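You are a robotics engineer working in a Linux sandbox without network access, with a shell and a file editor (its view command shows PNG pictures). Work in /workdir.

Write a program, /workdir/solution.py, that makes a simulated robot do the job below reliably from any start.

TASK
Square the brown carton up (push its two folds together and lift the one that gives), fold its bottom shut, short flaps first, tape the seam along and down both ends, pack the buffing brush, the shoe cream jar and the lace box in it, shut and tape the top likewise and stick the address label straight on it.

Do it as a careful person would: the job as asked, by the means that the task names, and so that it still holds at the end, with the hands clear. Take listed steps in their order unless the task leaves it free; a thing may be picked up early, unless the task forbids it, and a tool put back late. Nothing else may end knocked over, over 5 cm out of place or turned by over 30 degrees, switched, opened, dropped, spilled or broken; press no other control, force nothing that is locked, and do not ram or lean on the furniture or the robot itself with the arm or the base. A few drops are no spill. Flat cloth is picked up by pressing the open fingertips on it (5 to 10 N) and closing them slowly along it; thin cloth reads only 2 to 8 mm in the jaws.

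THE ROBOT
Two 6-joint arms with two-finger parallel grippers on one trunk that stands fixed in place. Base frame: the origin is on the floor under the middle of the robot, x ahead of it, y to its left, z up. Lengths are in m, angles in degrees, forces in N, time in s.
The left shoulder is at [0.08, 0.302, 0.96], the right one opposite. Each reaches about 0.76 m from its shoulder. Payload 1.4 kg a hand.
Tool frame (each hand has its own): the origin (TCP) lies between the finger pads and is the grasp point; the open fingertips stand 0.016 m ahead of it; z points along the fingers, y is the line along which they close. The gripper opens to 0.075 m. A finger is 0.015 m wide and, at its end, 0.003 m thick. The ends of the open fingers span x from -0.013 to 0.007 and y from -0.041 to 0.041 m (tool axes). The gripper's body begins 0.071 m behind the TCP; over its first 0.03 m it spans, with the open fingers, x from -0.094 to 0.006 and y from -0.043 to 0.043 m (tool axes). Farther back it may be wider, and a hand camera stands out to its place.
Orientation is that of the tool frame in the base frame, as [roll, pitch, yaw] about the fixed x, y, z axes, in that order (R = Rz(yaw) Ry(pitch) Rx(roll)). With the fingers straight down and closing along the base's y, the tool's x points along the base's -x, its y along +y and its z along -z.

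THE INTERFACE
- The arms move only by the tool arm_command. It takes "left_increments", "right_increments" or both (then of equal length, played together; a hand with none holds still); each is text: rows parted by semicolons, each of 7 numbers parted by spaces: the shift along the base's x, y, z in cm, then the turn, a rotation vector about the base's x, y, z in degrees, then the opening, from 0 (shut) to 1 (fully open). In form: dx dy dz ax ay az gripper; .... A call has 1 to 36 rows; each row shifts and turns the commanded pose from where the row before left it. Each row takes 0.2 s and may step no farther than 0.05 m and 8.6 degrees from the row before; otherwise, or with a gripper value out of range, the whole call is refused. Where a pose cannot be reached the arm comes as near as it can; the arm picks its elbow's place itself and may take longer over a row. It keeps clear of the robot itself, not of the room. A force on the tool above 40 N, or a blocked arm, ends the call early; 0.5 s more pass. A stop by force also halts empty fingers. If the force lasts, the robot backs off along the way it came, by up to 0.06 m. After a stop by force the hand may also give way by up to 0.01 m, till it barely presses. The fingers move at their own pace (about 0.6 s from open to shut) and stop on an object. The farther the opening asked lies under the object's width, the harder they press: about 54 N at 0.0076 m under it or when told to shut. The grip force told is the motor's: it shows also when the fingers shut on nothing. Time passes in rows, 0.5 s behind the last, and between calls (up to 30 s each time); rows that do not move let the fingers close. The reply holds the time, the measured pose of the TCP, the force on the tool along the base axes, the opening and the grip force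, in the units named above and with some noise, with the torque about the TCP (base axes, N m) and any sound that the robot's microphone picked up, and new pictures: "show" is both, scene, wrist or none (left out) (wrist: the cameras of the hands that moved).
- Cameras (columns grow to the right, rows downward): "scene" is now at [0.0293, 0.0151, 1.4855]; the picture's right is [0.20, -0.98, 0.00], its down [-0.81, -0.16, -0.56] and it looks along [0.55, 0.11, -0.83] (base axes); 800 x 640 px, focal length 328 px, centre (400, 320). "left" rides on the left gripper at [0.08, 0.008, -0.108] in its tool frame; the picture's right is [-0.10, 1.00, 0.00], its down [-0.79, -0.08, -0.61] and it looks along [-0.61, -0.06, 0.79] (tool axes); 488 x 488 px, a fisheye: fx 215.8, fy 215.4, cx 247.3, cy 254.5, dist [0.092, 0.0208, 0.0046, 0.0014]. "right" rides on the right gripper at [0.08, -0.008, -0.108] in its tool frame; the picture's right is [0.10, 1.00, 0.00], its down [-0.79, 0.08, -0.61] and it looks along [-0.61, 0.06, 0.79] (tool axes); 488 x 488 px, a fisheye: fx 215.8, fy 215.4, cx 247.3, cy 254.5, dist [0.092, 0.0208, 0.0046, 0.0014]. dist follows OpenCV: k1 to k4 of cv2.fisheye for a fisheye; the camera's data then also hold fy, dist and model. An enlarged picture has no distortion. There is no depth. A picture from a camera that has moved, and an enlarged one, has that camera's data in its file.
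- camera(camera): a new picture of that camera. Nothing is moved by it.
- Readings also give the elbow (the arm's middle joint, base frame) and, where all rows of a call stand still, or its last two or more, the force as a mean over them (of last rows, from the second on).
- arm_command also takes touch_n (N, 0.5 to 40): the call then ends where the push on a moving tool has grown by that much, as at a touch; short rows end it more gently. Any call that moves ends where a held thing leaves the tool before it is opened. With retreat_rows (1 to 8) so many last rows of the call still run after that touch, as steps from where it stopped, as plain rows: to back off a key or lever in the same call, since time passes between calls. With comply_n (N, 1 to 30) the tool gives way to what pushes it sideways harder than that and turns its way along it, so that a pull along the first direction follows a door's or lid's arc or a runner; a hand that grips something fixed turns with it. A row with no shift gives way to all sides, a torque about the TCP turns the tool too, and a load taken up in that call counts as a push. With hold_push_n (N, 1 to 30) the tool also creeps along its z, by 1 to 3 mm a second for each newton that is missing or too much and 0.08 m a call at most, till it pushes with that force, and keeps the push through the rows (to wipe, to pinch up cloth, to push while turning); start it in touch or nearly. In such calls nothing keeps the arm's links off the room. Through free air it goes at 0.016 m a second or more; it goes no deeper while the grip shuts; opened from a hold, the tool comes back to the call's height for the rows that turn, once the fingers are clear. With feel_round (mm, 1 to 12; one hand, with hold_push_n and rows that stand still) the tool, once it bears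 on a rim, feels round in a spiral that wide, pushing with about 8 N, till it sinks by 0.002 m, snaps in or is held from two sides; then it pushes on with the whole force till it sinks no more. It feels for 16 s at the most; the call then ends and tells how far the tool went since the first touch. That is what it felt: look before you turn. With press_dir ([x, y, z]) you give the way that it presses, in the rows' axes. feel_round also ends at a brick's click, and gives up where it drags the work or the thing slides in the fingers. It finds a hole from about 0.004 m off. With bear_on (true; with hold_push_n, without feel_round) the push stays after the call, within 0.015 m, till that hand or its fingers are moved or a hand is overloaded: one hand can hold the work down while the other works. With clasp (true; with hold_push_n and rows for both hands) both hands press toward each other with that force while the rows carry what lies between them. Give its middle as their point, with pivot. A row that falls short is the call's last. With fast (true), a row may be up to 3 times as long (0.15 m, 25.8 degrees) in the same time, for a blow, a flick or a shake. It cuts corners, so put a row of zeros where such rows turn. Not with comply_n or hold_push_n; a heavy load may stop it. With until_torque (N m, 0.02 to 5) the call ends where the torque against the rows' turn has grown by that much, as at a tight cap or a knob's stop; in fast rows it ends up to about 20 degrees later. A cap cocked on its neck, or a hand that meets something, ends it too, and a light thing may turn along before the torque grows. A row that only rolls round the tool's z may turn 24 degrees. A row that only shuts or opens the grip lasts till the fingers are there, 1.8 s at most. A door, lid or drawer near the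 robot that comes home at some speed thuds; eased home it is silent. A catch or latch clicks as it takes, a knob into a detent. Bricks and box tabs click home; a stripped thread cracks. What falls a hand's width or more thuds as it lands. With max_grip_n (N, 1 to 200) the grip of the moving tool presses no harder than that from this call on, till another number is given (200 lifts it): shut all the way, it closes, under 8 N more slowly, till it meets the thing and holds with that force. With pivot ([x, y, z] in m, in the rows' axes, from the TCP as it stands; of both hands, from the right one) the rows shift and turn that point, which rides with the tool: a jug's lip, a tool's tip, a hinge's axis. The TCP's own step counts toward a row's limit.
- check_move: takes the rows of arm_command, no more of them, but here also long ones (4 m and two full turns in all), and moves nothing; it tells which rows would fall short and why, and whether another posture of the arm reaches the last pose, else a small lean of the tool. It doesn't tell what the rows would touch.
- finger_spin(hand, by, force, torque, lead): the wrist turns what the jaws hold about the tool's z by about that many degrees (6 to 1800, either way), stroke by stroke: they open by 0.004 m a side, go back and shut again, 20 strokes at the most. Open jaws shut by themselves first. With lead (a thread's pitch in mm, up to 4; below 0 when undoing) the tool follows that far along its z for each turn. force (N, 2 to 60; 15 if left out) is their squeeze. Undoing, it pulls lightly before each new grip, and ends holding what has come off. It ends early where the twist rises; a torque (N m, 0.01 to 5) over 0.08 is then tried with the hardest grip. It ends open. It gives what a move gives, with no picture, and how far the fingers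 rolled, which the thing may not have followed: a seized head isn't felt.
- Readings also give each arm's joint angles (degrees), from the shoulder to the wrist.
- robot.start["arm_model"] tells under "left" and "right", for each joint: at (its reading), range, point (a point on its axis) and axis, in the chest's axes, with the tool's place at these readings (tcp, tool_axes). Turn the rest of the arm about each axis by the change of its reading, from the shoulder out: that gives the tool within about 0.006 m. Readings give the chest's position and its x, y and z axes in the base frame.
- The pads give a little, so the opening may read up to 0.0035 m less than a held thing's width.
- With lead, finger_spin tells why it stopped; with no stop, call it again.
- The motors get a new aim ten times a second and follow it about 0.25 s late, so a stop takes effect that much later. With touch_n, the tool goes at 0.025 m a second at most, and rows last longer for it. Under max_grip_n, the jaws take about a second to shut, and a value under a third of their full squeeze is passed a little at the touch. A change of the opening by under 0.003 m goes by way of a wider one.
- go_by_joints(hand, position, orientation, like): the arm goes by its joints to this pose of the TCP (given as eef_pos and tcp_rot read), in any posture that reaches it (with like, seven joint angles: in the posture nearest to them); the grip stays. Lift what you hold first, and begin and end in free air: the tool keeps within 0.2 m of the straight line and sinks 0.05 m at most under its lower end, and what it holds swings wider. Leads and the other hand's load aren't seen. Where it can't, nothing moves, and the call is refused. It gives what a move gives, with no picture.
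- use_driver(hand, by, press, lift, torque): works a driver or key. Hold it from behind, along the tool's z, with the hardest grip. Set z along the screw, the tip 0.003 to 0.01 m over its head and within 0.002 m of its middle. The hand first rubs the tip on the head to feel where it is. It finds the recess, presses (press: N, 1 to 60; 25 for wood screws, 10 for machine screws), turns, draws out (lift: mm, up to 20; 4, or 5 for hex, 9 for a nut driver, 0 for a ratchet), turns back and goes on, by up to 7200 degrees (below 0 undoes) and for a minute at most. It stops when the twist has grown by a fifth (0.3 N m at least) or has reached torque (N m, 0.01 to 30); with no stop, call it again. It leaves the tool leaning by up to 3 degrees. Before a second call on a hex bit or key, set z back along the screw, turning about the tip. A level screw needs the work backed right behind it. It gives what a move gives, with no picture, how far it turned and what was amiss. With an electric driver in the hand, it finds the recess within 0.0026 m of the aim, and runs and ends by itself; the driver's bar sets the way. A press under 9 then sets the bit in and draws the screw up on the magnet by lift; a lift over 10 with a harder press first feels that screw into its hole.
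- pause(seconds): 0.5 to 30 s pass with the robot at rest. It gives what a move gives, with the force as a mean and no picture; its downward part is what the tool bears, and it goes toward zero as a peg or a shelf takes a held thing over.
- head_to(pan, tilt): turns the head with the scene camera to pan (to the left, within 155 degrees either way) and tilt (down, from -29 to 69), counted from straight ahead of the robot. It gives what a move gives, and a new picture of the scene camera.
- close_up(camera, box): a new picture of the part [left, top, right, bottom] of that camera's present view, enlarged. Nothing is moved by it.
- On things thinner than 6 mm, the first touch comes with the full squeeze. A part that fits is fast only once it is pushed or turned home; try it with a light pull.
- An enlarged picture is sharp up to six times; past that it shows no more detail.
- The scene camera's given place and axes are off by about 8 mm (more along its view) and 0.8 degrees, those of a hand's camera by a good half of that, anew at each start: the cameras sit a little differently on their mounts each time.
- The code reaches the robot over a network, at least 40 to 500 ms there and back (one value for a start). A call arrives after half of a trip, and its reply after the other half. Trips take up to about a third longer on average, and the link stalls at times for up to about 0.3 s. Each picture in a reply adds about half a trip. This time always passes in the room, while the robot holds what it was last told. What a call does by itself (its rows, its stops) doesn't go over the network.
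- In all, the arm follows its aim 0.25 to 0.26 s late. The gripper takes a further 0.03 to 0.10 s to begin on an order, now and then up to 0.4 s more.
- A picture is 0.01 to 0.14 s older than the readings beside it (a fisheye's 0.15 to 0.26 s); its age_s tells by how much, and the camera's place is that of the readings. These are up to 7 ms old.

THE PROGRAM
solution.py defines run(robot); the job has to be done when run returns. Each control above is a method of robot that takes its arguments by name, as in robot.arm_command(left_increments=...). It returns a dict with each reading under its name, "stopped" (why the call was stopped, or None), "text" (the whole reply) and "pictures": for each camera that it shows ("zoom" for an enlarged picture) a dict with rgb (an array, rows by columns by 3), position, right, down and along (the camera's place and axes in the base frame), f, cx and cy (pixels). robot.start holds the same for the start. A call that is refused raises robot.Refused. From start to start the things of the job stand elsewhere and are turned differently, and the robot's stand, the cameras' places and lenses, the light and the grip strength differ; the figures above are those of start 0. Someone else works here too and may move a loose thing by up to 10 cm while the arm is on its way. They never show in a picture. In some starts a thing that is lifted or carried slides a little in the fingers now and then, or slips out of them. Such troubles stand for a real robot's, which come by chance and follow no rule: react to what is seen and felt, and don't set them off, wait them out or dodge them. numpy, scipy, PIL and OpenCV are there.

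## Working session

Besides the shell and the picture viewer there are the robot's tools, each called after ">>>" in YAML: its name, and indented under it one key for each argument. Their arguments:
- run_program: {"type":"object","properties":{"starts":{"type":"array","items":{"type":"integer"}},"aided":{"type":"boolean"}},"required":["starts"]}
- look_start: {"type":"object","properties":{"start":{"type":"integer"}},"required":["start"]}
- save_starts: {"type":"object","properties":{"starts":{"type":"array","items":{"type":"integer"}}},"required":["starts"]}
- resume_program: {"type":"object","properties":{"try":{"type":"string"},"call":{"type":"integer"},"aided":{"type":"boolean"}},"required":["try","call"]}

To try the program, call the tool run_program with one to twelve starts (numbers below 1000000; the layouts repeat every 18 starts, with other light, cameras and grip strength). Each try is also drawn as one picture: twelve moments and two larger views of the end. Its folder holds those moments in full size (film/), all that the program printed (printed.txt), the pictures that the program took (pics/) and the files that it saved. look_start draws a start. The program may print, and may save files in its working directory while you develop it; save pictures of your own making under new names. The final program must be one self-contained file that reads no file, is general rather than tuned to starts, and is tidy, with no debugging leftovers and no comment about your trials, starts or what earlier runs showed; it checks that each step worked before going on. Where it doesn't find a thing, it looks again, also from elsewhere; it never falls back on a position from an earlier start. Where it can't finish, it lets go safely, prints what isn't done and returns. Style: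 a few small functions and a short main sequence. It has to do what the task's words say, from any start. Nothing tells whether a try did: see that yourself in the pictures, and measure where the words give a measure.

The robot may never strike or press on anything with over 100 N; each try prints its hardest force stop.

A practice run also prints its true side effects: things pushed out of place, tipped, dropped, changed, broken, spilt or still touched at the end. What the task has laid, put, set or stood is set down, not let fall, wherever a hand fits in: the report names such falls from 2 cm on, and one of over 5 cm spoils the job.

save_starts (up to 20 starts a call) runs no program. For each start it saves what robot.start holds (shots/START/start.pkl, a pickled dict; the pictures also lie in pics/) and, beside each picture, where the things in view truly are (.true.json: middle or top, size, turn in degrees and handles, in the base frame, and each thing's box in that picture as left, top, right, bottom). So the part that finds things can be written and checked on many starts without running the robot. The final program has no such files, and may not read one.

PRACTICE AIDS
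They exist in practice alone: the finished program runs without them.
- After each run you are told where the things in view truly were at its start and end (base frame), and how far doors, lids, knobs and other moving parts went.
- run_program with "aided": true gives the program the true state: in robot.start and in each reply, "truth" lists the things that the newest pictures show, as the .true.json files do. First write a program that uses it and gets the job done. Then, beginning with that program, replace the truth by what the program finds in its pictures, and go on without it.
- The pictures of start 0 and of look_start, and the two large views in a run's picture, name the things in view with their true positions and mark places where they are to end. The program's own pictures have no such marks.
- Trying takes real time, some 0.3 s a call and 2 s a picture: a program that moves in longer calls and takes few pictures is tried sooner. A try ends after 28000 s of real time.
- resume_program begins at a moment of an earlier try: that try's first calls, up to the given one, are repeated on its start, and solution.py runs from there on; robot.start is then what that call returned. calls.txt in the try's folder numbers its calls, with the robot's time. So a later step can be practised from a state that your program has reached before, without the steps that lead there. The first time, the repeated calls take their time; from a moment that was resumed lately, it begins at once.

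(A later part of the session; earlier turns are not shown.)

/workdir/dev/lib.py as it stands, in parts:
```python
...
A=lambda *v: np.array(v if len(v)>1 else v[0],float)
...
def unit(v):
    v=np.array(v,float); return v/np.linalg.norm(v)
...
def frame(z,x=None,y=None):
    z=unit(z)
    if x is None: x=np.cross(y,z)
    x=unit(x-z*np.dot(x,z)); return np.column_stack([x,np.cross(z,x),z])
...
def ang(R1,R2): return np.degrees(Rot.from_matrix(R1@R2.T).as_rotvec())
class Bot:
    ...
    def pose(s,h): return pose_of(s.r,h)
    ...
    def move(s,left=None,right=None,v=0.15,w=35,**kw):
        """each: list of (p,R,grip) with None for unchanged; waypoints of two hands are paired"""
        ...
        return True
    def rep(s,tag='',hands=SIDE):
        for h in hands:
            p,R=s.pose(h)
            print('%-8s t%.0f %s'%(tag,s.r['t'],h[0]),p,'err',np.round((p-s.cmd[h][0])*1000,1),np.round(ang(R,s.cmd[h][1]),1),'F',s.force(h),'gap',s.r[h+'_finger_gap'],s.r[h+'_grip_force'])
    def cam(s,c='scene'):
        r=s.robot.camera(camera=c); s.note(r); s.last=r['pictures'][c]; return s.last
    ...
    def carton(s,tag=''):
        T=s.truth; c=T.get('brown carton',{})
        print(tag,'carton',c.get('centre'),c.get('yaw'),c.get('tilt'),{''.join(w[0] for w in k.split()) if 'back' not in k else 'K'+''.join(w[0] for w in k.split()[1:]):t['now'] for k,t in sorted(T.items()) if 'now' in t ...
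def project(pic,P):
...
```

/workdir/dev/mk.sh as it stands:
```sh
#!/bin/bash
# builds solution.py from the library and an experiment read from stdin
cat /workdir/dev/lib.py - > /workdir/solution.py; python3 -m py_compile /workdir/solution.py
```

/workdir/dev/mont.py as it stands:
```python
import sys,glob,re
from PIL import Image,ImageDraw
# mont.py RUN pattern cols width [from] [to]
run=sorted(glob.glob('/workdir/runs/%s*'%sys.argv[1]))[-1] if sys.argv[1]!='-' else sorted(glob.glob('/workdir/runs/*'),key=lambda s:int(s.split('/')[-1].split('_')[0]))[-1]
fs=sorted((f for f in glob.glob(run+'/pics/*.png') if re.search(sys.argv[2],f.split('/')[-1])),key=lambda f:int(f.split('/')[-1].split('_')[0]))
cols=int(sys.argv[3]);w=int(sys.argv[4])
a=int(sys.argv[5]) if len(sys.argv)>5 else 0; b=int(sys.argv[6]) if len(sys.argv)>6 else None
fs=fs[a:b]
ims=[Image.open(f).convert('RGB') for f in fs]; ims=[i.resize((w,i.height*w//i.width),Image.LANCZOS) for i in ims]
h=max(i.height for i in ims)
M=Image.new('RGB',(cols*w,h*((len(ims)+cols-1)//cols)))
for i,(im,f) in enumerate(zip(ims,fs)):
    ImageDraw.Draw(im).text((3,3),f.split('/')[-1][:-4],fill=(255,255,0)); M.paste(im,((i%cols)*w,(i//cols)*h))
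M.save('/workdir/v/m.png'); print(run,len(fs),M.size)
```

View /workdir/v/m.png

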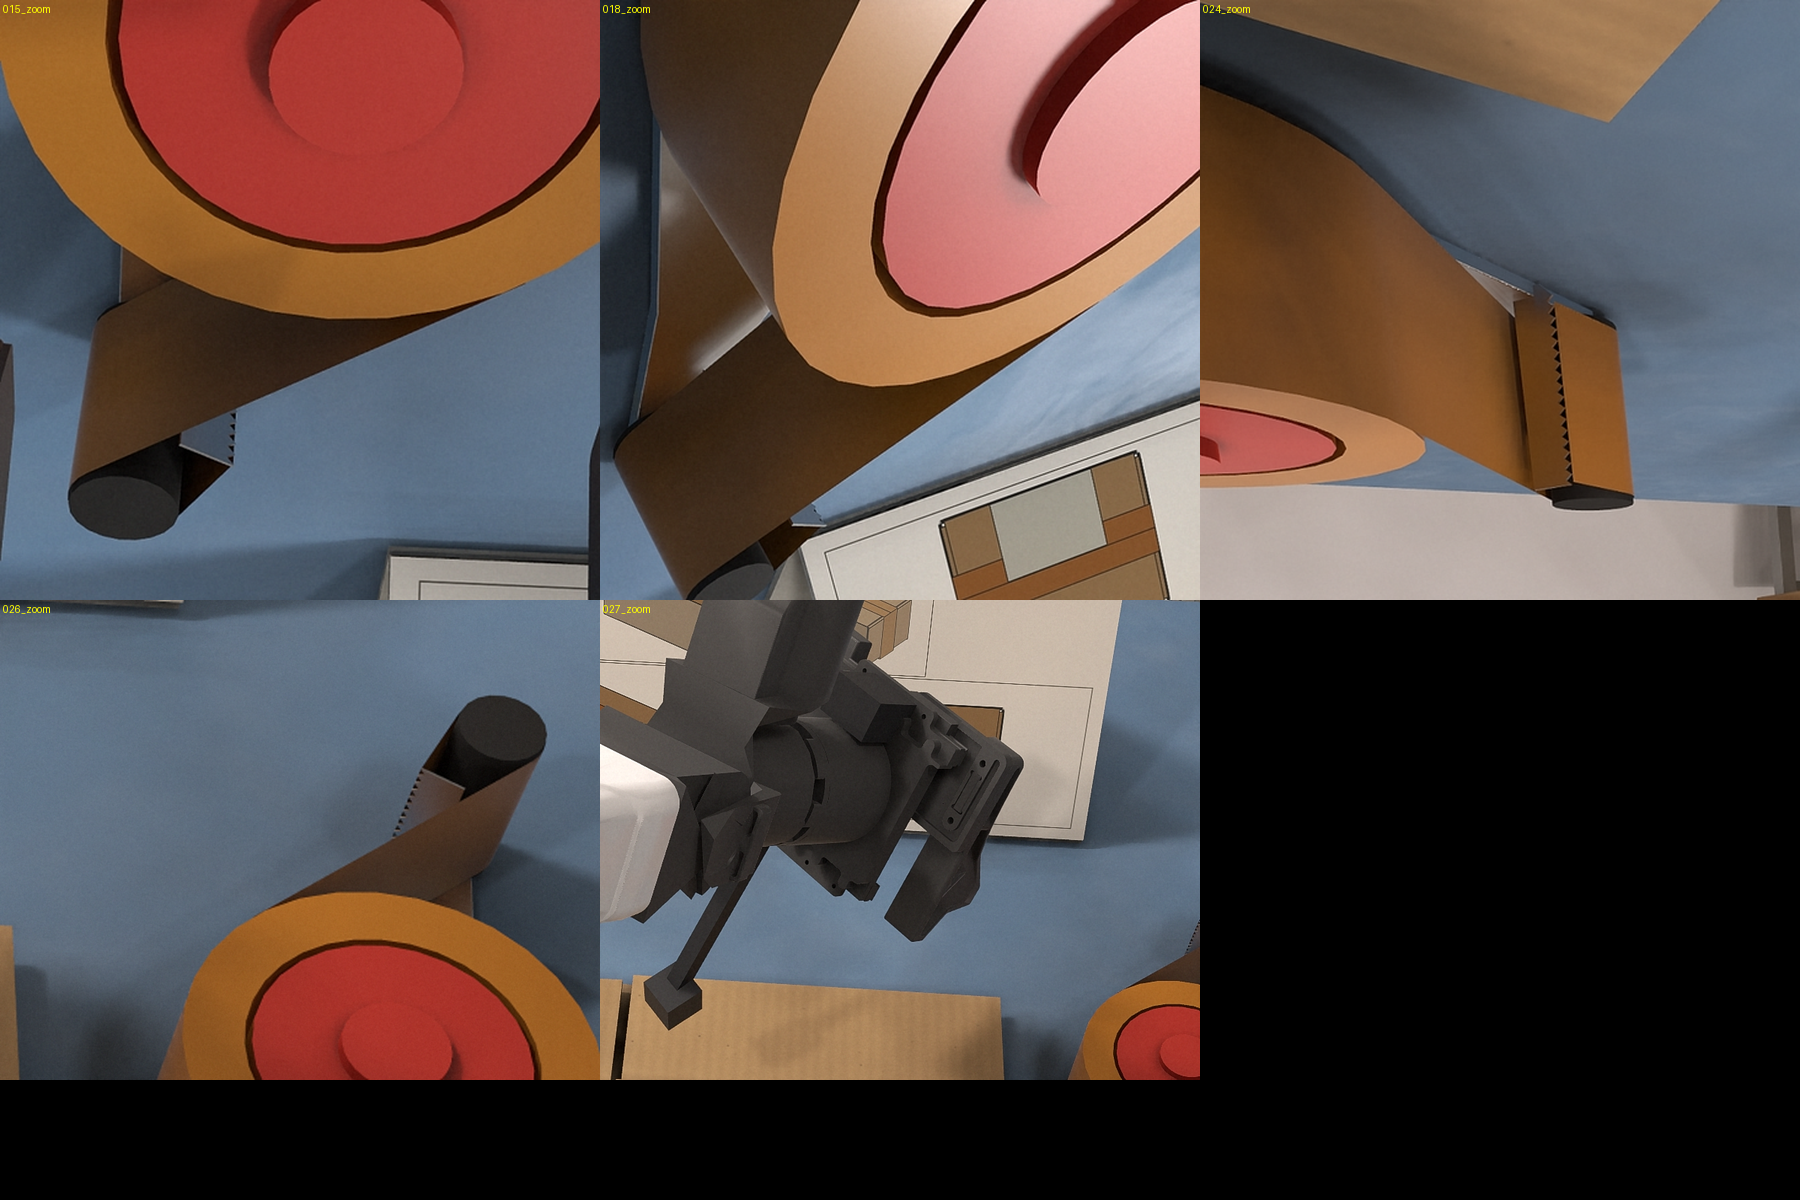

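```bash
cd /workdir; dev/mk.sh <<'E'
def run(robot):
    b=Bot(robot)
    x=0.47
    zl=unit(A(.45,-.45,-1)); RL=frame(zl,y=Y); zr=unit(A(.45,.4,-1)); RR=frame(zr,y=Y)
    tl=lambda t:t-0.012*zl; tr=lambda t:t-0.012*zr
    b.move(left=[(tl(A(x,.24,.85)),RL,0),(tl(A(x,.24,.76)),)],right=[(tr(A(x,-.17,.85)),RR,0),(tr(A(x,-.17,.76)),)]); b.rep('above')
    for z in (.748,.74,.732,.725):
        b.move(left=[(tl(A(x,.24,z)),)],right=[(tr(A(x,-.17,z)),)],v=.05); b.rep('z%.3f'%z)
    z=.735
    b.move(left=[(tl(A(x,.24,z)),),(tl(A(x,.222,z)),)],right=[(tr(A(x,-.17,z)),),(tr(A(x,-.14,z)),)],v=.03,show='both'); b.rep('in'); b.carton()
    for a in (15,30,60,90,110):
        t=np.radians(a)
        b.move(right=[(tr(A(x,-.14*np.cos(t),z+.14*np.sin(t))),)],v=.05,show='both' if a in(30,90) else 'scene'); b.rep('a%d'%a); b.carton()
    b.move(right=[(tr(A(x,-.08,.87)),)],v=.05,show='scene'); b.carton('rel')
    b.move(right=[(tr(A(x-.1,-.2,.95)),)],show='scene'); b.carton('rel')
    robot.pause(seconds=10); b.cam(); b.carton('10s')
E
```

```text
(no output)
```

>>> run_program:
  starts: [8]
  aided: true

```text
start 8: the program ran to its end; ended at 37 s after 15 calls; force stops 0; side effects: none; picture: runs/004_start8/film.png
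truly, at the start (base frame, m): buffing brush middle [0.358, 0.298, 0.757], turned 106.0 degrees; brown carton inside top [0.442, 0.11, 0.818], turned -90.0 degrees; shoe cream jar middle [0.493, -0.442, 0.76], turned 90.0 degrees; lace box middle [0.368, 0.456, 0.752], turned -25.0 degrees; address label middle [0.582, 0.335, 0.815], turned -90.0 degrees; brown carton back bottom flap middle [0.398, -0.04, 0.751], turned to 0.0 degrees (shut 90.0, open 0.0); brown carton left bottom flap middle [0.402, 0.145, 0.748], turned to 0.0 degrees (shut 90.0, open 0.0); brown carton back wall middle [0.487, -0.04, 0.751], turned to 178.0 degrees (shut 90.0, open 0.0); brown carton front bottom flap middle [0.398, 0.11, 0.742], turned to 0.0 degrees (shut 90.0, open 0.0); brown carton left wall middle [0.487, 0.145, 0.748], turned to 2.0 degrees (shut 90.0, open 0.0); label feeder middle [0.608, 0.335, 0.777], turned -90.0 degrees; brown carton left top flap middle [0.572, 0.145, 0.748], turned to 0.0 degrees (shut 90.0, open 0.0); brown carton back top flap middle [0.576, -0.04, 0.751], turned to 0.0 degrees (shut 90.0, open 0.0); red tape gun middle [0.511, -0.251, 0.769], turned 10.0 degrees; brown carton front top flap middle [0.576, 0.11, 0.742], turned to 0.0 degrees (shut 90.0, open 0.0)
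truly, at the end (base frame, m): brown carton middle [0.489, 0.118, 0.742], turned -91.0 degrees; buffing brush middle [0.358, 0.298, 0.757], turned 106.0 degrees; brown carton inside top [0.444, 0.119, 0.818], turned -91.0 degrees; shoe cream jar middle [0.493, -0.442, 0.76], turned 90.0 degrees; lace box middle [0.368, 0.456, 0.752], turned -25.0 degrees; address label middle [0.582, 0.335, 0.815], turned -90.0 degrees; brown carton left wall middle [0.489, 0.153, 0.748], turned to 2.0 degrees (shut 90.0, open 0.0); brown carton left bottom flap middle [0.404, 0.155, 0.748], turned to 0.0 degrees (shut 90.0, open 0.0); brown carton left top flap middle [0.574, 0.152, 0.748], turned to 0.0 degrees (shut 90.0, open 0.0); brown carton front bottom flap middle [0.4, 0.12, 0.742], turned to 0.0 degrees (shut 90.0, open 0.0); brown carton front top flap middle [0.578, 0.117, 0.742], turned to 0.0 degrees (shut 90.0, open 0.0); label feeder middle [0.608, 0.335, 0.777], turned -90.0 degrees; red tape gun middle [0.511, -0.251, 0.769], turned 10.0 degrees; brown carton right bottom flap middle [0.401, -0.065, 0.744], turned to -0.0 degrees (shut 90.0, open 0.0); brown carton back bottom flap middle [0.397, -0.03, 0.751], turned to 0.0 degrees (shut 90.0, open 0.0); brown carton back wall middle [0.486, -0.032, 0.751], turned to 178.0 degrees (shut 90.0, open 0.0)
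truly, parts that move: brown carton back bottom flap turns from 90 (shut) to 0 (open) degrees: 0 at the start, 0 to 0 on the way, 0 at the end; brown carton left bottom flap turns from 90 (shut) to 0 (open) degrees: 0 at the start, 0 to 0 on the way, 0 at the end; brown carton back wall turns from 90 (shut) to 0 (open) degrees: 178 at the start, 178 to 178 on the way, 178 at the end; brown carton front bottom flap turns from 90 (shut) to 0 (open) degrees: 0 at the start, 0 to 0 on the way, 0 at the end; brown carton left wall turns from 90 (shut) to 0 (open) degrees: 2 at the start, 2 to 2 on the way, 2 at the end; brown carton left top flap turns from 90 (shut) to 0 (open) degrees: 0 at the start, 0 to 0 on the way, 0 at the end; brown carton back top flap turns from 90 (shut) to 0 (open) degrees: 0 at the start, 0 to 0 on the way, 0 at the end; brown carton front top flap turns from 90 (shut) to 0 (open) degrees: 0 at the start, 0 to 0 on the way, 0 at the end
0.11, 0.742] -90.0 0 {'Kbf': 0.0, 'Ktf': 0.0, 'Kw': 178.0, 'fbf': 0.0, 'ftf': 0.0, 'lbf': 0.0, 'ltf': 0.0, 'lw': 2.0, 'rbf': -0.0, 'rw': 2.0}
a15      t11 l [0.4685 0.2424 0.7554] err [ 3.1 15.8 10.3] [0.6 0.1 1.6] F [-3.2  7.5 11.5] gap 0.0 45.2
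a15      t11 r [ 0.462  -0.1458  0.7727] err [-3.4 -6.5 -8.8] [-1.2  0.5 -0.5] F [ 1.  -0.8 -2.2] gap 0.0 45.2
 carton [0.489, 0.118, 0.742] -91.0 0 {'Kbf': 0.0, 'Ktf': 0.0, 'Kw': 178.0, 'fbf': 0.0, 'ftf': 0.0, 'lbf': 0.0, 'ltf': 0.0, 'lw': 2.0, 'rbf': -0.0, 'rw': 2.0}
a30      t13 l [0.4685 0.2423 0.7554] err [ 3.1 15.7 10.3] [0.6 0.1 1.6] F [-1.3  6.4 10.5] gap 0.0 45.2
a30      t13 r [ 0.4628 -0.1293  0.8063] err [-2.6 -3.9 -9. ] [-0.4  0.7 -0.1] F [-0.8 -0.4 -1.8] gap 0.0 45.2
 carton [0.489, 0.118, 0.742] -91.0 0 {'Kbf': 0.0, 'Ktf': 0.0, 'Kw': 178.0, 'fbf': 0.0, 'ftf': 0.0, 'lbf': 0.0, 'ltf': 0.0, 'lw': 2.0, 'rbf': -0.0, 'rw': 2.0}
a60      t16 l [0.4685 0.2423 0.7554] err [ 3.1 15.7 10.3] [0.6 0.1 1.6] F [-1.6  6.5 10.6] gap 0.0 45.0
a60      t16 r [ 0.4633 -0.077   0.8568] err [-2.1 -2.9 -9.7] [-0.2  0.9  0.1] F [-0.2 -1.6 -2.1] gap 0.0 45.6
 carton [0.489, 0.118, 0.742] -91.0 0 {'Kbf': 0.0, 'Ktf': 0.0, 'Kw': 178.0, 'fbf': 0.0, 'ftf': 0.0, 'lbf': 0.0, 'ltf': 0.0, 'lw': 2.0, 'rbf': -0.0, 'rw': 2.0}
a90      t18 l [0.4685 0.2423 0.7554] err [ 3.1 15.7 10.3] [0.6 0.1 1.5] F [-0.9  6.4  9.5] gap 0.0 44.9
a90      t18 r [ 0.4656 -0.0061  0.8879] err [ 0.2 -2.   2.6] [ 0.4 -0.5  0.1] F [-4.6 -3.3 -0.9] gap 0.0 45.2
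 carton [0.489, 0.118, 0.742] -91.0 0 {'Kbf': 0.0, 'Ktf': 0.0, 'Kw': 178.0, 'fbf': 0.0, 'ftf': 0.0, 'lbf': 0.0, 'ltf': 0.0, 'lw': 2.0, 'rbf': -0.0, 'rw': 2.0}
a110     t20 l [0.4685 0.2423 0.7554] err [ 3.1 15.7 10.3] [0.7 0.1 1.5] F [-2.3  7.   9.8] gap 0.0 45.5
a110     t20 r [0.4661 0.0421 0.8799] err [ 0.7 -1.7  3.1] [ 0.5 -0.5  0.1] F [-4.7 -4.6 -0.4] gap 0.0 45.4
 carton [0.489, 0.118, 0.742] -91.0 0 {'Kbf': 0.0, 'Ktf': 0.0, 'Kw': 178.0, 'fbf': 0.0, 'ftf': 0.0, 'lbf': 0.0, 'ltf': 0.0, 'lw': 2.0, 'rbf': -0.0, 'rw': 2.0}
rel carton [0.489, 0.118, 0.742] -91.0 0 {'Kbf': 0.0, 'Ktf': 0.0, 'Kw': 178.0, 'fbf': 0.0, 'ftf': 0.0, 'lbf': 0.0, 'ltf': 0.0, 'lw': 2.0, 'rbf': -0.0, 'rw': 2.0}
rel carton [0.489, 0.118, 0.742] -91.0 0 {'Kbf': 0.0, 'Ktf': 0.0, 'Kw': 178.0, 'fbf': 0.0, 'ftf': 0.0, 'lbf': 0.0, 'ltf': 0.0, 'lw': 2.0, 'rbf': -0.0, 'rw': 2.0}
10s carton [0.489, 0.118, 0.742] -91.0 0 {'Kbf': 0.0, 'Ktf': 0.0, 'Kw': 178.0, 'fbf': 0.0, 'ftf': 0.0, 'lbf': 0.0, 'ltf': 0.0, 'lw': 2.0, 'rbf': -0.0, 'rw': 2.0}
```

```bash
cd /workdir; head -13 runs/004_start8/printed.txt | cut -c1-200; python3 dev/mont.py - '00[67]_|008_scene' 3 600
```

```text
above    t3 l [0.4689 0.2454 0.7759] err [3.5 0.8 5.8] [ 0.5 -0.9 -0.4] F [ 0.2 -0.1  2.2] gap 0.0 44.9
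above    t3 r [ 0.4683 -0.1728  0.7774] err [2.9 1.3 7.1] [-0.4 -0.9 -0.3] F [0.2 2.  1.7] gap 0.0 45.3
z0.748   t4 l [0.4683 0.2459 0.7627] err [2.9 1.3 4.6] [ 0.5 -0.6 -0.3] F [0.  0.2 2.3] gap 0.0 45.5
z0.748   t4 r [ 0.4686 -0.1725  0.7642] err [3.2 1.6 5.9] [-0.4 -0.8 -0.3] F [0.1 0.4 1.6] gap 0.0 45.0
z0.740   t5 l [0.4687 0.2457 0.7559] err [3.3 1.1 5.8] [ 0.4 -0.6 -0.3] F [-1.1  0.8  3.9] gap 0.0 45.6
z0.740   t5 r [ 0.4684 -0.1728  0.7566] err [3.  1.3 6.3] [-0.4 -0.8 -0.2] F [0.9 0.6 3.2] gap 0.0 45.3
z0.732   t6 l [0.4687 0.2449 0.7552] err [ 3.3  0.3 13.1] [-0.2 -0.7 -0.5] F [-4.   0.9  9.3] gap 0.0 45.1
z0.732   t6 r [ 0.4682 -0.1726  0.756 ] err [ 2.8  1.5 13.7] [ 0.1 -0.7 -0.2] F [-3.7 -0.5  7.7] gap 0.0 45.4
z0.725   t7 l [0.4686 0.2446 0.7546] err [ 3.2  0.  19.5] [-0.8 -0.5 -0.1] F [-3.9  1.9 12.8] gap 0.0 45.5
z0.725   t7 r [ 0.468  -0.1718  0.7555] err [ 2.6  2.3 20.2] [ 0.9 -0.6  0.1] F [-7.3 -3.  13.2] gap 0.0 45.1
in       t9 l [0.4688 0.2424 0.7552] err [ 3.4 15.8 10.1] [0.5 0.1 1.5] F [-3.6  7.  10.3] gap 0.0 45.1
in       t9 r [ 0.4679 -0.1678  0.7559] err [  2.5 -23.7  10.6] [-2.2  0.1 -2. ] F [-7.  -8.3 14.2] gap 0.0 45.5
 carton [0.487, 0.11, 0.742] -90.0 0 {'Kbf': 0.0, 'Ktf': 0.0, 'Kw': 178.0, 'fbf': 0.0, 'ftf': 0.0, 'lbf': 0.0, 'ltf': 0.0, 'lw': 2.0, 'rbf': -0.0, 'rw': 2.0}
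/workdir/runs/004_start8 4 (1800, 1200)
```

View /workdir/v/m.png

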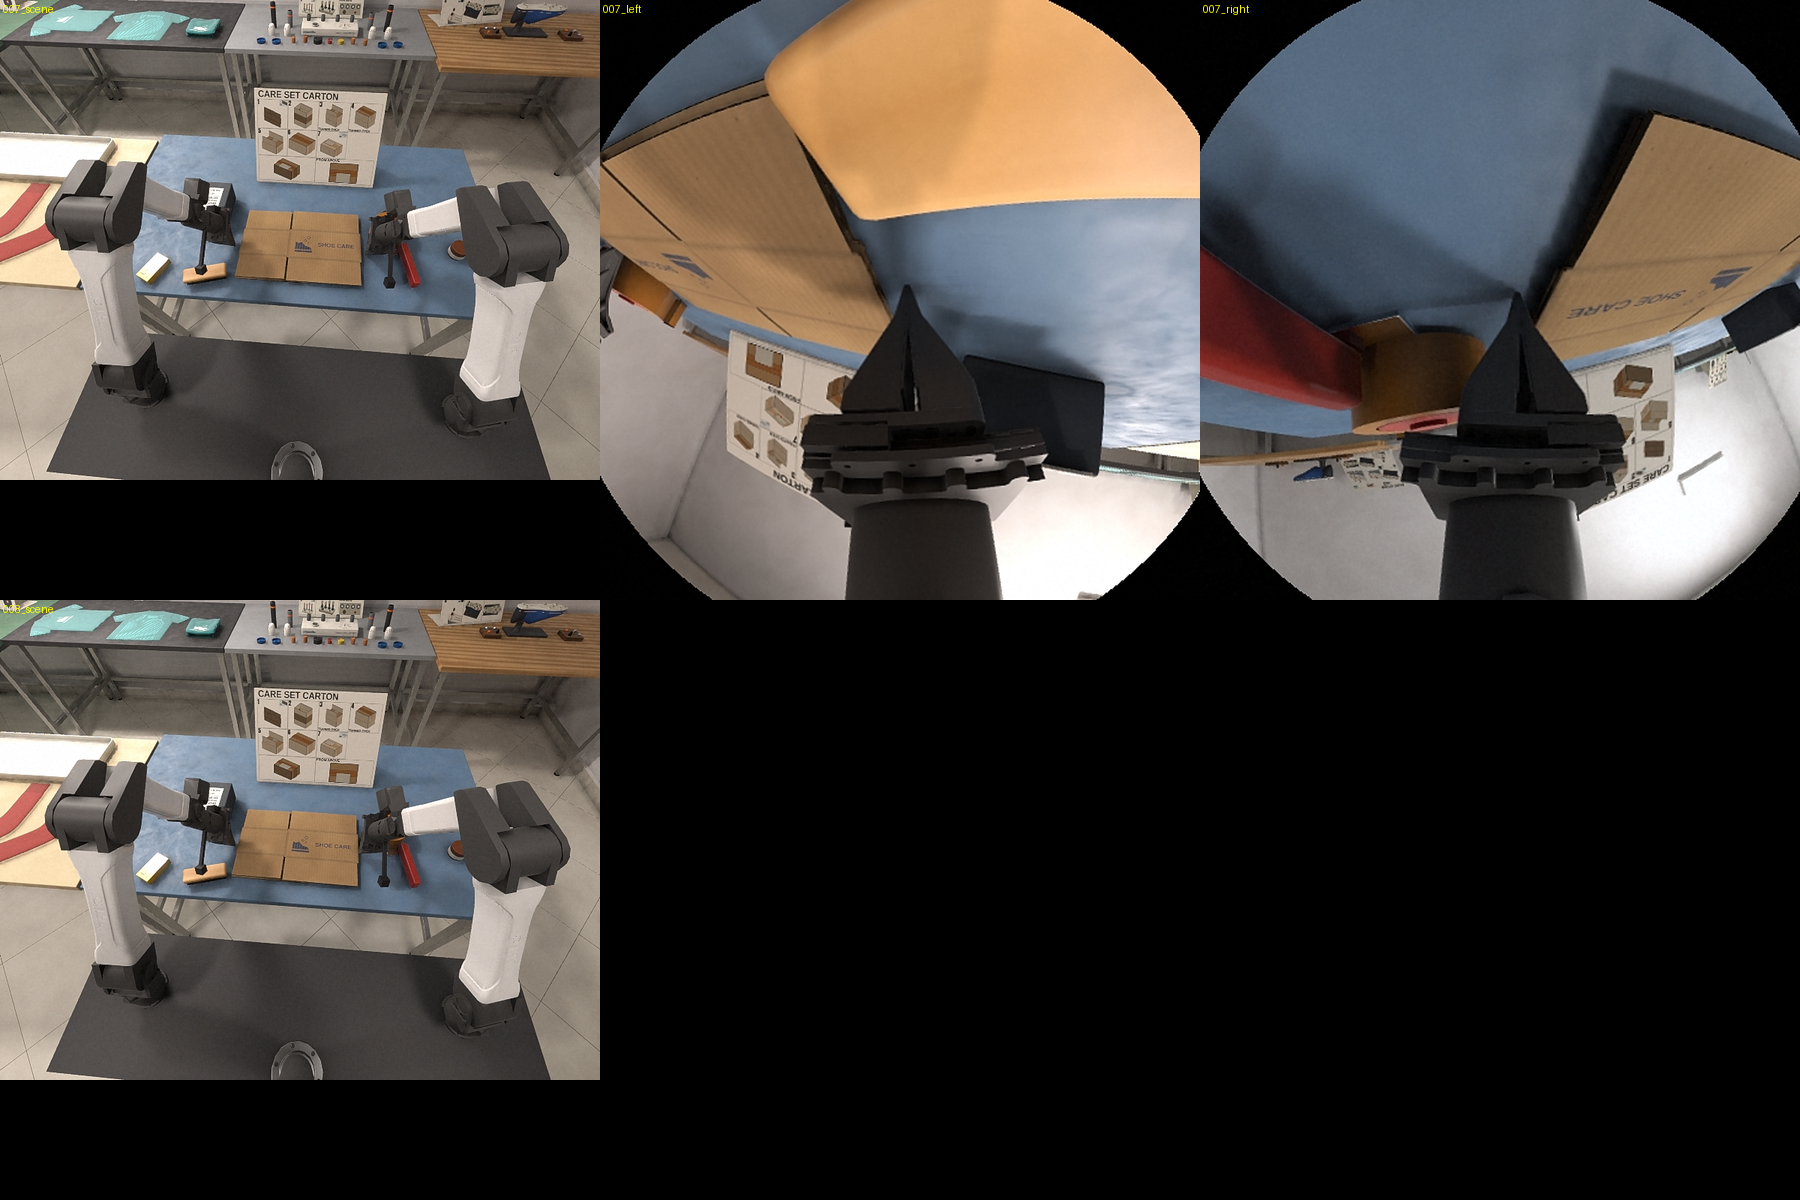

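```bash
cd /workdir; python3 - <<'E'
s=open('dev/lib.py').read()
s=s.replace("    def rep(s,","""    def servo(s,tol=0.001,n=5,**goals):
        for _ in range(n):
            paths={}
            for h,(p,R) in goals.items():
                q,Q=s.pose(h); e=p-q
                if np.linalg.norm(e)>tol: paths[h]=[(s.cmd[h][0]+e*0.9,Rot.from_rotvec(np.radians(ang(R,Q))*0.7).as_matrix()@s.cmd[h][1])]
            if not paths: break
            s.move(**paths,v=0.04)
    def rep(s,""")
s=s.replace("""print(tag,'carton',c.get('centre'),c.get('yaw'),c.get('tilt'),{''.join(w[0] for w in k.split()) if 'back' not in k else 'K'+''.join(w[0] for w in k.split()[1:]):t['now'] for k,t in sorted(T.items()) if 'now' in t})""",
"""print(tag,'C',c.get('centre'),c.get('yaw'),c.get('tilt'),' '.join('%s:%.0f'%(''.join(w[0] for w in k.replace('back','K').replace(' flap','').split()),t['now']) for k,t in sorted(T.items()) if 'now' in t))
        s.truth={k:t for k,t in T.items() if 'now' not in t and k!='brown carton'}""")
open('dev/lib.py','w').write(s)
E
dev/mk.sh <<'E'
def run(robot):
    b=Bot(robot)
    x=0.47
    zl=unit(A(.45,-.45,-1)); RL=frame(zl,y=Y); zr=unit(A(.45,.55,-1)); RR=frame(zr,y=Y)
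    tl=lambda t:t-0.016*zl; tr=lambda t:t-0.016*zr
    b.move(left=[(tl(A(x,.225,.85)),RL,0),(tl(A(x,.225,.76)),)],right=[(tr(A(x,-.165,.85)),RR,0),(tr(A(x,-.165,.76)),)])
    b.move(left=[(tl(A(x,.225,.73)),)],right=[(tr(A(x,-.165,.73)),)],v=.05); b.rep('touch')
    p,R=b.pose('right'); b.servo(right=(p+A(0,0,.003),RR)); b.rep('hover',['right'])
    p0=b.cmd['right'][0]
    for d in (.015,.03,.045):
        b.move(right=[(p0+d*Y,)],v=.03); b.rep('in%.3f'%d)
    b.cam('right'); b.carton()
    p0=b.cmd['right'][0]
    for a in (10,20,35,60,90,110):
        t=np.radians(a)
        b.move(right=[(p0+A(0,.13*(1-np.cos(t)),.14*np.sin(t)),)],v=.05,show='both' if a in(20,90) else 'scene'); b.rep('a%d'%a,['right']); b.carton()
    b.move(right=[(tr(A(x,-.08,.87)),)],v=.05,show='scene'); b.carton('rel')
    b.move(right=[(tr(A(x-.1,-.2,.95)),)],show='scene'); b.carton('rel')
    robot.pause(seconds=10); b.cam(); b.carton('10s')
E
```

```text
(no output)
```

>>> run_program:
  starts: [8]
  aided: true

```text
start 8: the program ran to its end; ended at 42 s after 21 calls; force stops 0; side effects: care carton is still touched; picture: runs/005_start8/film.png
truly, at the start (base frame, m): buffing brush middle [0.358, 0.298, 0.757], turned 106.0 degrees; brown carton inside top [0.442, 0.11, 0.818], turned -90.0 degrees; shoe cream jar middle [0.493, -0.442, 0.76], turned 90.0 degrees; lace box middle [0.368, 0.456, 0.752], turned -25.0 degrees; address label middle [0.582, 0.335, 0.815], turned -90.0 degrees; brown carton back bottom flap middle [0.398, -0.04, 0.751], turned to 0.0 degrees (shut 90.0, open 0.0); brown carton left bottom flap middle [0.402, 0.145, 0.748], turned to 0.0 degrees (shut 90.0, open 0.0); brown carton back wall middle [0.487, -0.04, 0.751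], turned to 178.0 degrees (shut 90.0, open 0.0); brown carton front bottom flap middle [0.398, 0.11, 0.742], turned to 0.0 degrees (shut 90.0, open 0.0); brown carton left wall middle [0.487, 0.145, 0.748], turned to 2.0 degrees (shut 90.0, open 0.0); label feeder middle [0.608, 0.335, 0.777], turned -90.0 degrees; brown carton left top flap middle [0.572, 0.145, 0.748], turned to 0.0 degrees (shut 90.0, open 0.0); brown carton back top flap middle [0.576, -0.04, 0.751], turned to 0.0 degrees (shut 90.0, open 0.0); red tape gun middle [0.511, -0.251, 0.769], turned 10.0 degrees; brown carton front top flap middle [0.576, 0.11, 0.742], turned to 0.0 degrees (shut 90.0, open 0.0)
truly, at the end (base frame, m): buffing brush middle [0.354, 0.313, 0.757], turned 108.0 degrees; brown carton inside top [0.448, 0.137, 0.818], turned -93.0 degrees; shoe cream jar middle [0.493, -0.442, 0.76], turned 90.0 degrees; lace box middle [0.368, 0.456, 0.752], turned -25.0 degrees; address label middle [0.582, 0.335, 0.815], turned -90.0 degrees; brown carton left wall middle [0.495, 0.169, 0.748], turned to 2.0 degrees (shut 90.0, open 0.0); brown carton left bottom flap middle [0.41, 0.174, 0.748], turned to 0.2 degrees (shut 90.0, open 0.0); brown carton front bottom flap middle [0.404, 0.139, 0.742], turned to 0.1 degrees (shut 90.0, open 0.0); brown carton left top flap middle [0.579, 0.165, 0.748], turned to -0.0 degrees (shut 90.0, open 0.0); label feeder middle [0.608, 0.335, 0.777], turned -90.0 degrees; brown carton front top flap middle [0.581, 0.13, 0.742], turned to 0.0 degrees (shut 90.0, open 0.0); red tape gun middle [0.511, -0.251, 0.769], turned 10.0 degrees; brown carton back wall middle [0.485, -0.015, 0.751], turned to 178.0 degrees (shut 90.0, open 0.0); brown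 carton right bottom flap middle [0.398, -0.046, 0.744], turned to 0.1 degrees (shut 90.0, open 0.0); brown carton back bottom flap middle [0.396, -0.01, 0.751], turned to 0.3 degrees (shut 90.0, open 0.0); brown carton back top flap middle [0.573, -0.02, 0.751], turned to -0.1 degrees (shut 90.0, open 0.0)
truly, parts that move: brown carton back bottom flap turns from 90 (shut) to 0 (open) degrees: 0 at the start, 0 to 0.3 on the way, 0.3 at the end; brown carton left bottom flap turns from 90 (shut) to 0 (open) degrees: 0 at the start, 0 to 0.2 on the way, 0.2 at the end; brown carton back wall turns from 90 (shut) to 0 (open) degrees: 178 at the start, 178 to 178 on the way, 178 at the end; brown carton front bottom flap turns from 90 (shut) to 0 (open) degrees: 0 at the start, 0 to 0.1 on the way, 0.1 at the end; brown carton left wall turns from 90 (shut) to 0 (open) degrees: 2 at the start, 2 to 2 on the way, 2 at the end; brown carton left top flap turns from 90 (shut) to 0 (open) degrees: 0 at the start, -0.2 to 0 on the way, -0 at the end; brown carton back top flap turns from 90 (shut) to 0 (open) degrees: 0 at the start, -0.1 to 0 on the way, -0.1 at the end; brown carton front top flap turns from 90 (shut) to 0 (open) degrees: 0 at the start, 0 to 0 on the way, 0 at the end
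touch    t4 l [0.4678 0.2343 0.7554] err [ 3.9  3.2 11.9] [ 0.5 -0.6  0.2] F [-2.3  2.4  8.4] gap 0.0 45.5
touch    t4 r [ 0.4676 -0.1709  0.7561] err [ 3.5  1.3 13.1] [-0.1 -0.6 -0.1] F [-1.9 -0.9  6. ] gap 0.0 45.0
hover    t9 r [ 0.4653 -0.1713  0.7571] err [-1.1  0.5  1.6] [ 0.5 -0.3  0.1] F [-2.4 -0.7 -0.2] gap 0.0 45.4
in0.015  t11 l [0.4676 0.2343 0.7554] err [ 3.7  3.2 11.9] [ 0.3 -0.6  0.2] F [-2.   1.5  6.4] gap 0.0 45.4
in0.015  t11 r [ 0.4639 -0.1581  0.758 ] err [-2.5 -1.3  2.5] [0.3 0.  0.5] F [-2.6 -1.3  0.1] gap 0.0 45.8
in0.030  t12 l [0.4676 0.2343 0.7554] err [ 3.7  3.2 11.9] [ 0.3 -0.6  0.2] F [-2.5  2.   7.3] gap 0.0 45.4
in0.030  t12 r [ 0.4637 -0.1489  0.7569] err [-2.7 -7.1  1.4] [-0.4  0.3 -0.2] F [-4.1 -3.9  2.8] gap 0.0 44.6
in0.045  t13 l [0.4677 0.2344 0.7554] err [ 3.8  3.3 11.9] [ 0.3 -0.6  0.2] F [-2.5  2.3  7.5] gap 0.0 45.1
in0.045  t13 r [ 0.4638 -0.1471  0.7567] err [ -2.6 -20.3   1.2] [-1.9  1.2 -1.6] F [-5.  -7.3  7.8] gap 0.0 45.7
 C None None None Kb:0 Kt:0 Kw:178 fb:0 ft:0 lb:0 lt:0 lw:2 rb:-0 rw:2
a10      t15 r [ 0.4601 -0.1464  0.763 ] err [ -6.3 -21.6 -16.8] [-3.5  1.9 -1.6] F [-0.4 -4.2 -3.4] gap 0.0 45.1
 C None None None Kb:0 Kt:0 Kw:178 fb:0 ft:0 lb:0 lt:0 lw:2 rb:-0 rw:2
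a20      t17 r [ 0.4618 -0.1448  0.7852] err [ -4.6 -25.8 -18.1] [-4.3  1.7 -2.1] F [ 0.4 -6.2 -2.9] gap 0.0 45.2
 C None None None Kb:0 Kt:0 Kw:178 fb:0 ft:0 lb:0 lt:0 lw:2 rb:-0 rw:2
a35      t18 r [ 0.4639 -0.1399  0.8158] err [ -2.5 -36.6 -20. ] [-6.4  2.  -3. ] F [-0.9 -8.2 -1.7] gap 0.0 45.0
 C None None None Kb:0 Kt:0 Kw:178 fb:0 ft:0 lb:0 lt:0 lw:2 rb:-0 rw:2
a60      t21 r [ 0.4702 -0.1277  0.8528] err [  3.8 -65.9 -23.9] [-11.6   1.6  -5.5] F [ -3.2 -14.4   1.4] gap 0.0 45.1
 C None None None Kb:0 Kt:0 Kw:178 fb:0 ft:0 lb:0 lt:0 lw:2 rb:-0 rw:2
a90      t23 r [ 0.5019 -0.0995  0.8961] err [  35.5 -102.7    0.6] [-16.5  -4.7 -10.3] F [ -4.1 -21.1   5.4] gap 0.0 45.1
 C None None None Kb:0 Kt:0 Kw:178 fb:0 ft:0 lb:0 lt:0 lw:2 rb:-0 rw:2
a110     t25 r [ 0.5162 -0.0776  0.8914] err [  49.8 -125.2    4.4] [-19.8  -6.8 -12.7] F [ -2.5 -24.7   6.6] gap 0.0 44.5
 C None None None Kb:0 Kt:0 Kw:178 fb:0 ft:0 lb:0 lt:-0 lw:2 rb:-0 rw:2
rel C None None None Kb:0 Kt:0 Kw:178 fb:0 ft:0 lb:0 lt:-0 lw:2 rb:-0 rw:2
rel C None None None Kb:0 Kt:-0 Kw:178 fb:0 ft:0 lb:0 lt:-0 lw:2 rb:0
10s C None None None Kb:0 Kt:-0 Kw:178 fb:0 ft:0 lb:0 lt:-0 lw:2 rb:0
```

```bash
cd /workdir; python3 dev/mont.py - '0(0[1-9]|[1-9].)_' 5 400
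```

```text
/workdir/runs/005_start8 12 (2000, 1200)
```

View /workdir/v/m.png

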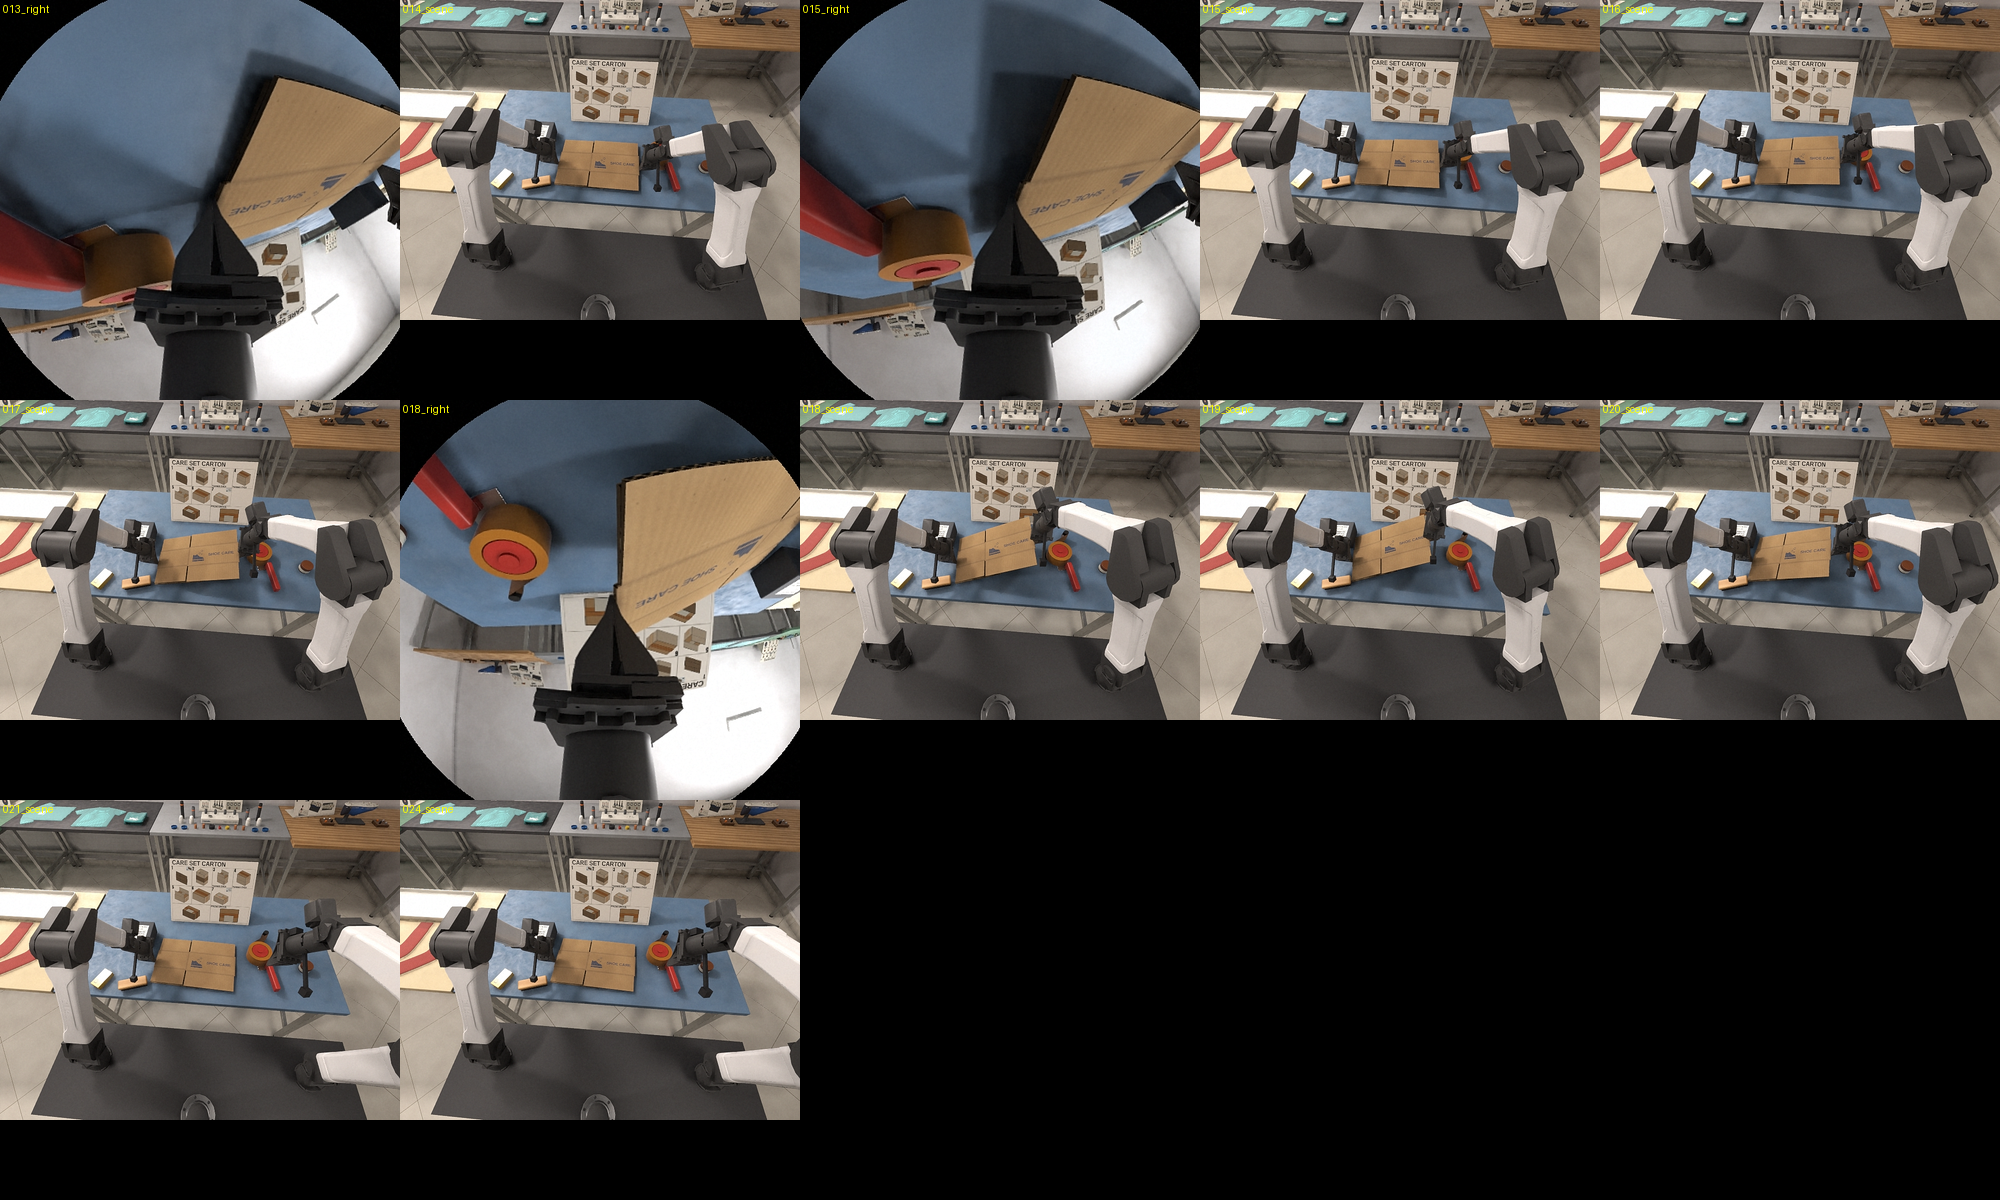

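```bash
cd /workdir; dev/mk.sh <<'E'
def run(robot):
    b=Bot(robot)
    x=0.475
    for (al,ar) in [(.3,0.),(0,0),(1,1),(1,0)]:
        b.cam()
        w=b.truth.get('back wall'); yr=w['pivot'][1]-.002; yl=yr+.374
        zl=unit(A(.55,-al,-1)); RL=frame(zl,y=Y); zr=unit(A(.55,ar,-1)); RR=frame(zr,y=Y)
        tl=lambda t:t-0.016*zl; tr=lambda t:t-0.016*zr
        print('== ',al,ar,yr)
        b.move(left=[(tl(A(x,yl+.015,.83)),RL,0),(tl(A(x,yl+.015,.76)),)],right=[(tr(A(x,yr-.015,.83)),RR,0),(tr(A(x,yr-.015,.76)),)])
        b.move(left=[(tl(A(x,yl+.015,.733)),)],right=[(tr(A(x,yr-.015,.733)),)],v=.05)
        b.servo(right=(b.pose('right')[0]+A(0,0,.003),RR),left=(b.pose('left')[0]+A(0,0,.002),RL),n=3); b.rep('hover')
        pl,pr=b.cmd['left'][0],b.cmd['right'][0]
        for d in (.04,.08,.12,.16):
            ok=b.move(right=[(pr+d*Y,)],left=[(pl-d*Y,)],v=.05); b.rep('in%.3f'%d)
            if not ok or b.pose('left')[0][1]-b.pose('right')[0][1]<.34: break
        b.cam('right'); b.cam(); a=b.truth['left wall']['now']; b.carton()
        if a>4: return
        b.move(right=[(pr,)],left=[(pl,)],v=.1)
        b.move(right=[(pr+.07*Z,)],left=[(pl+.07*Z,)],v=.1)
E
```

```text
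(no output)
```

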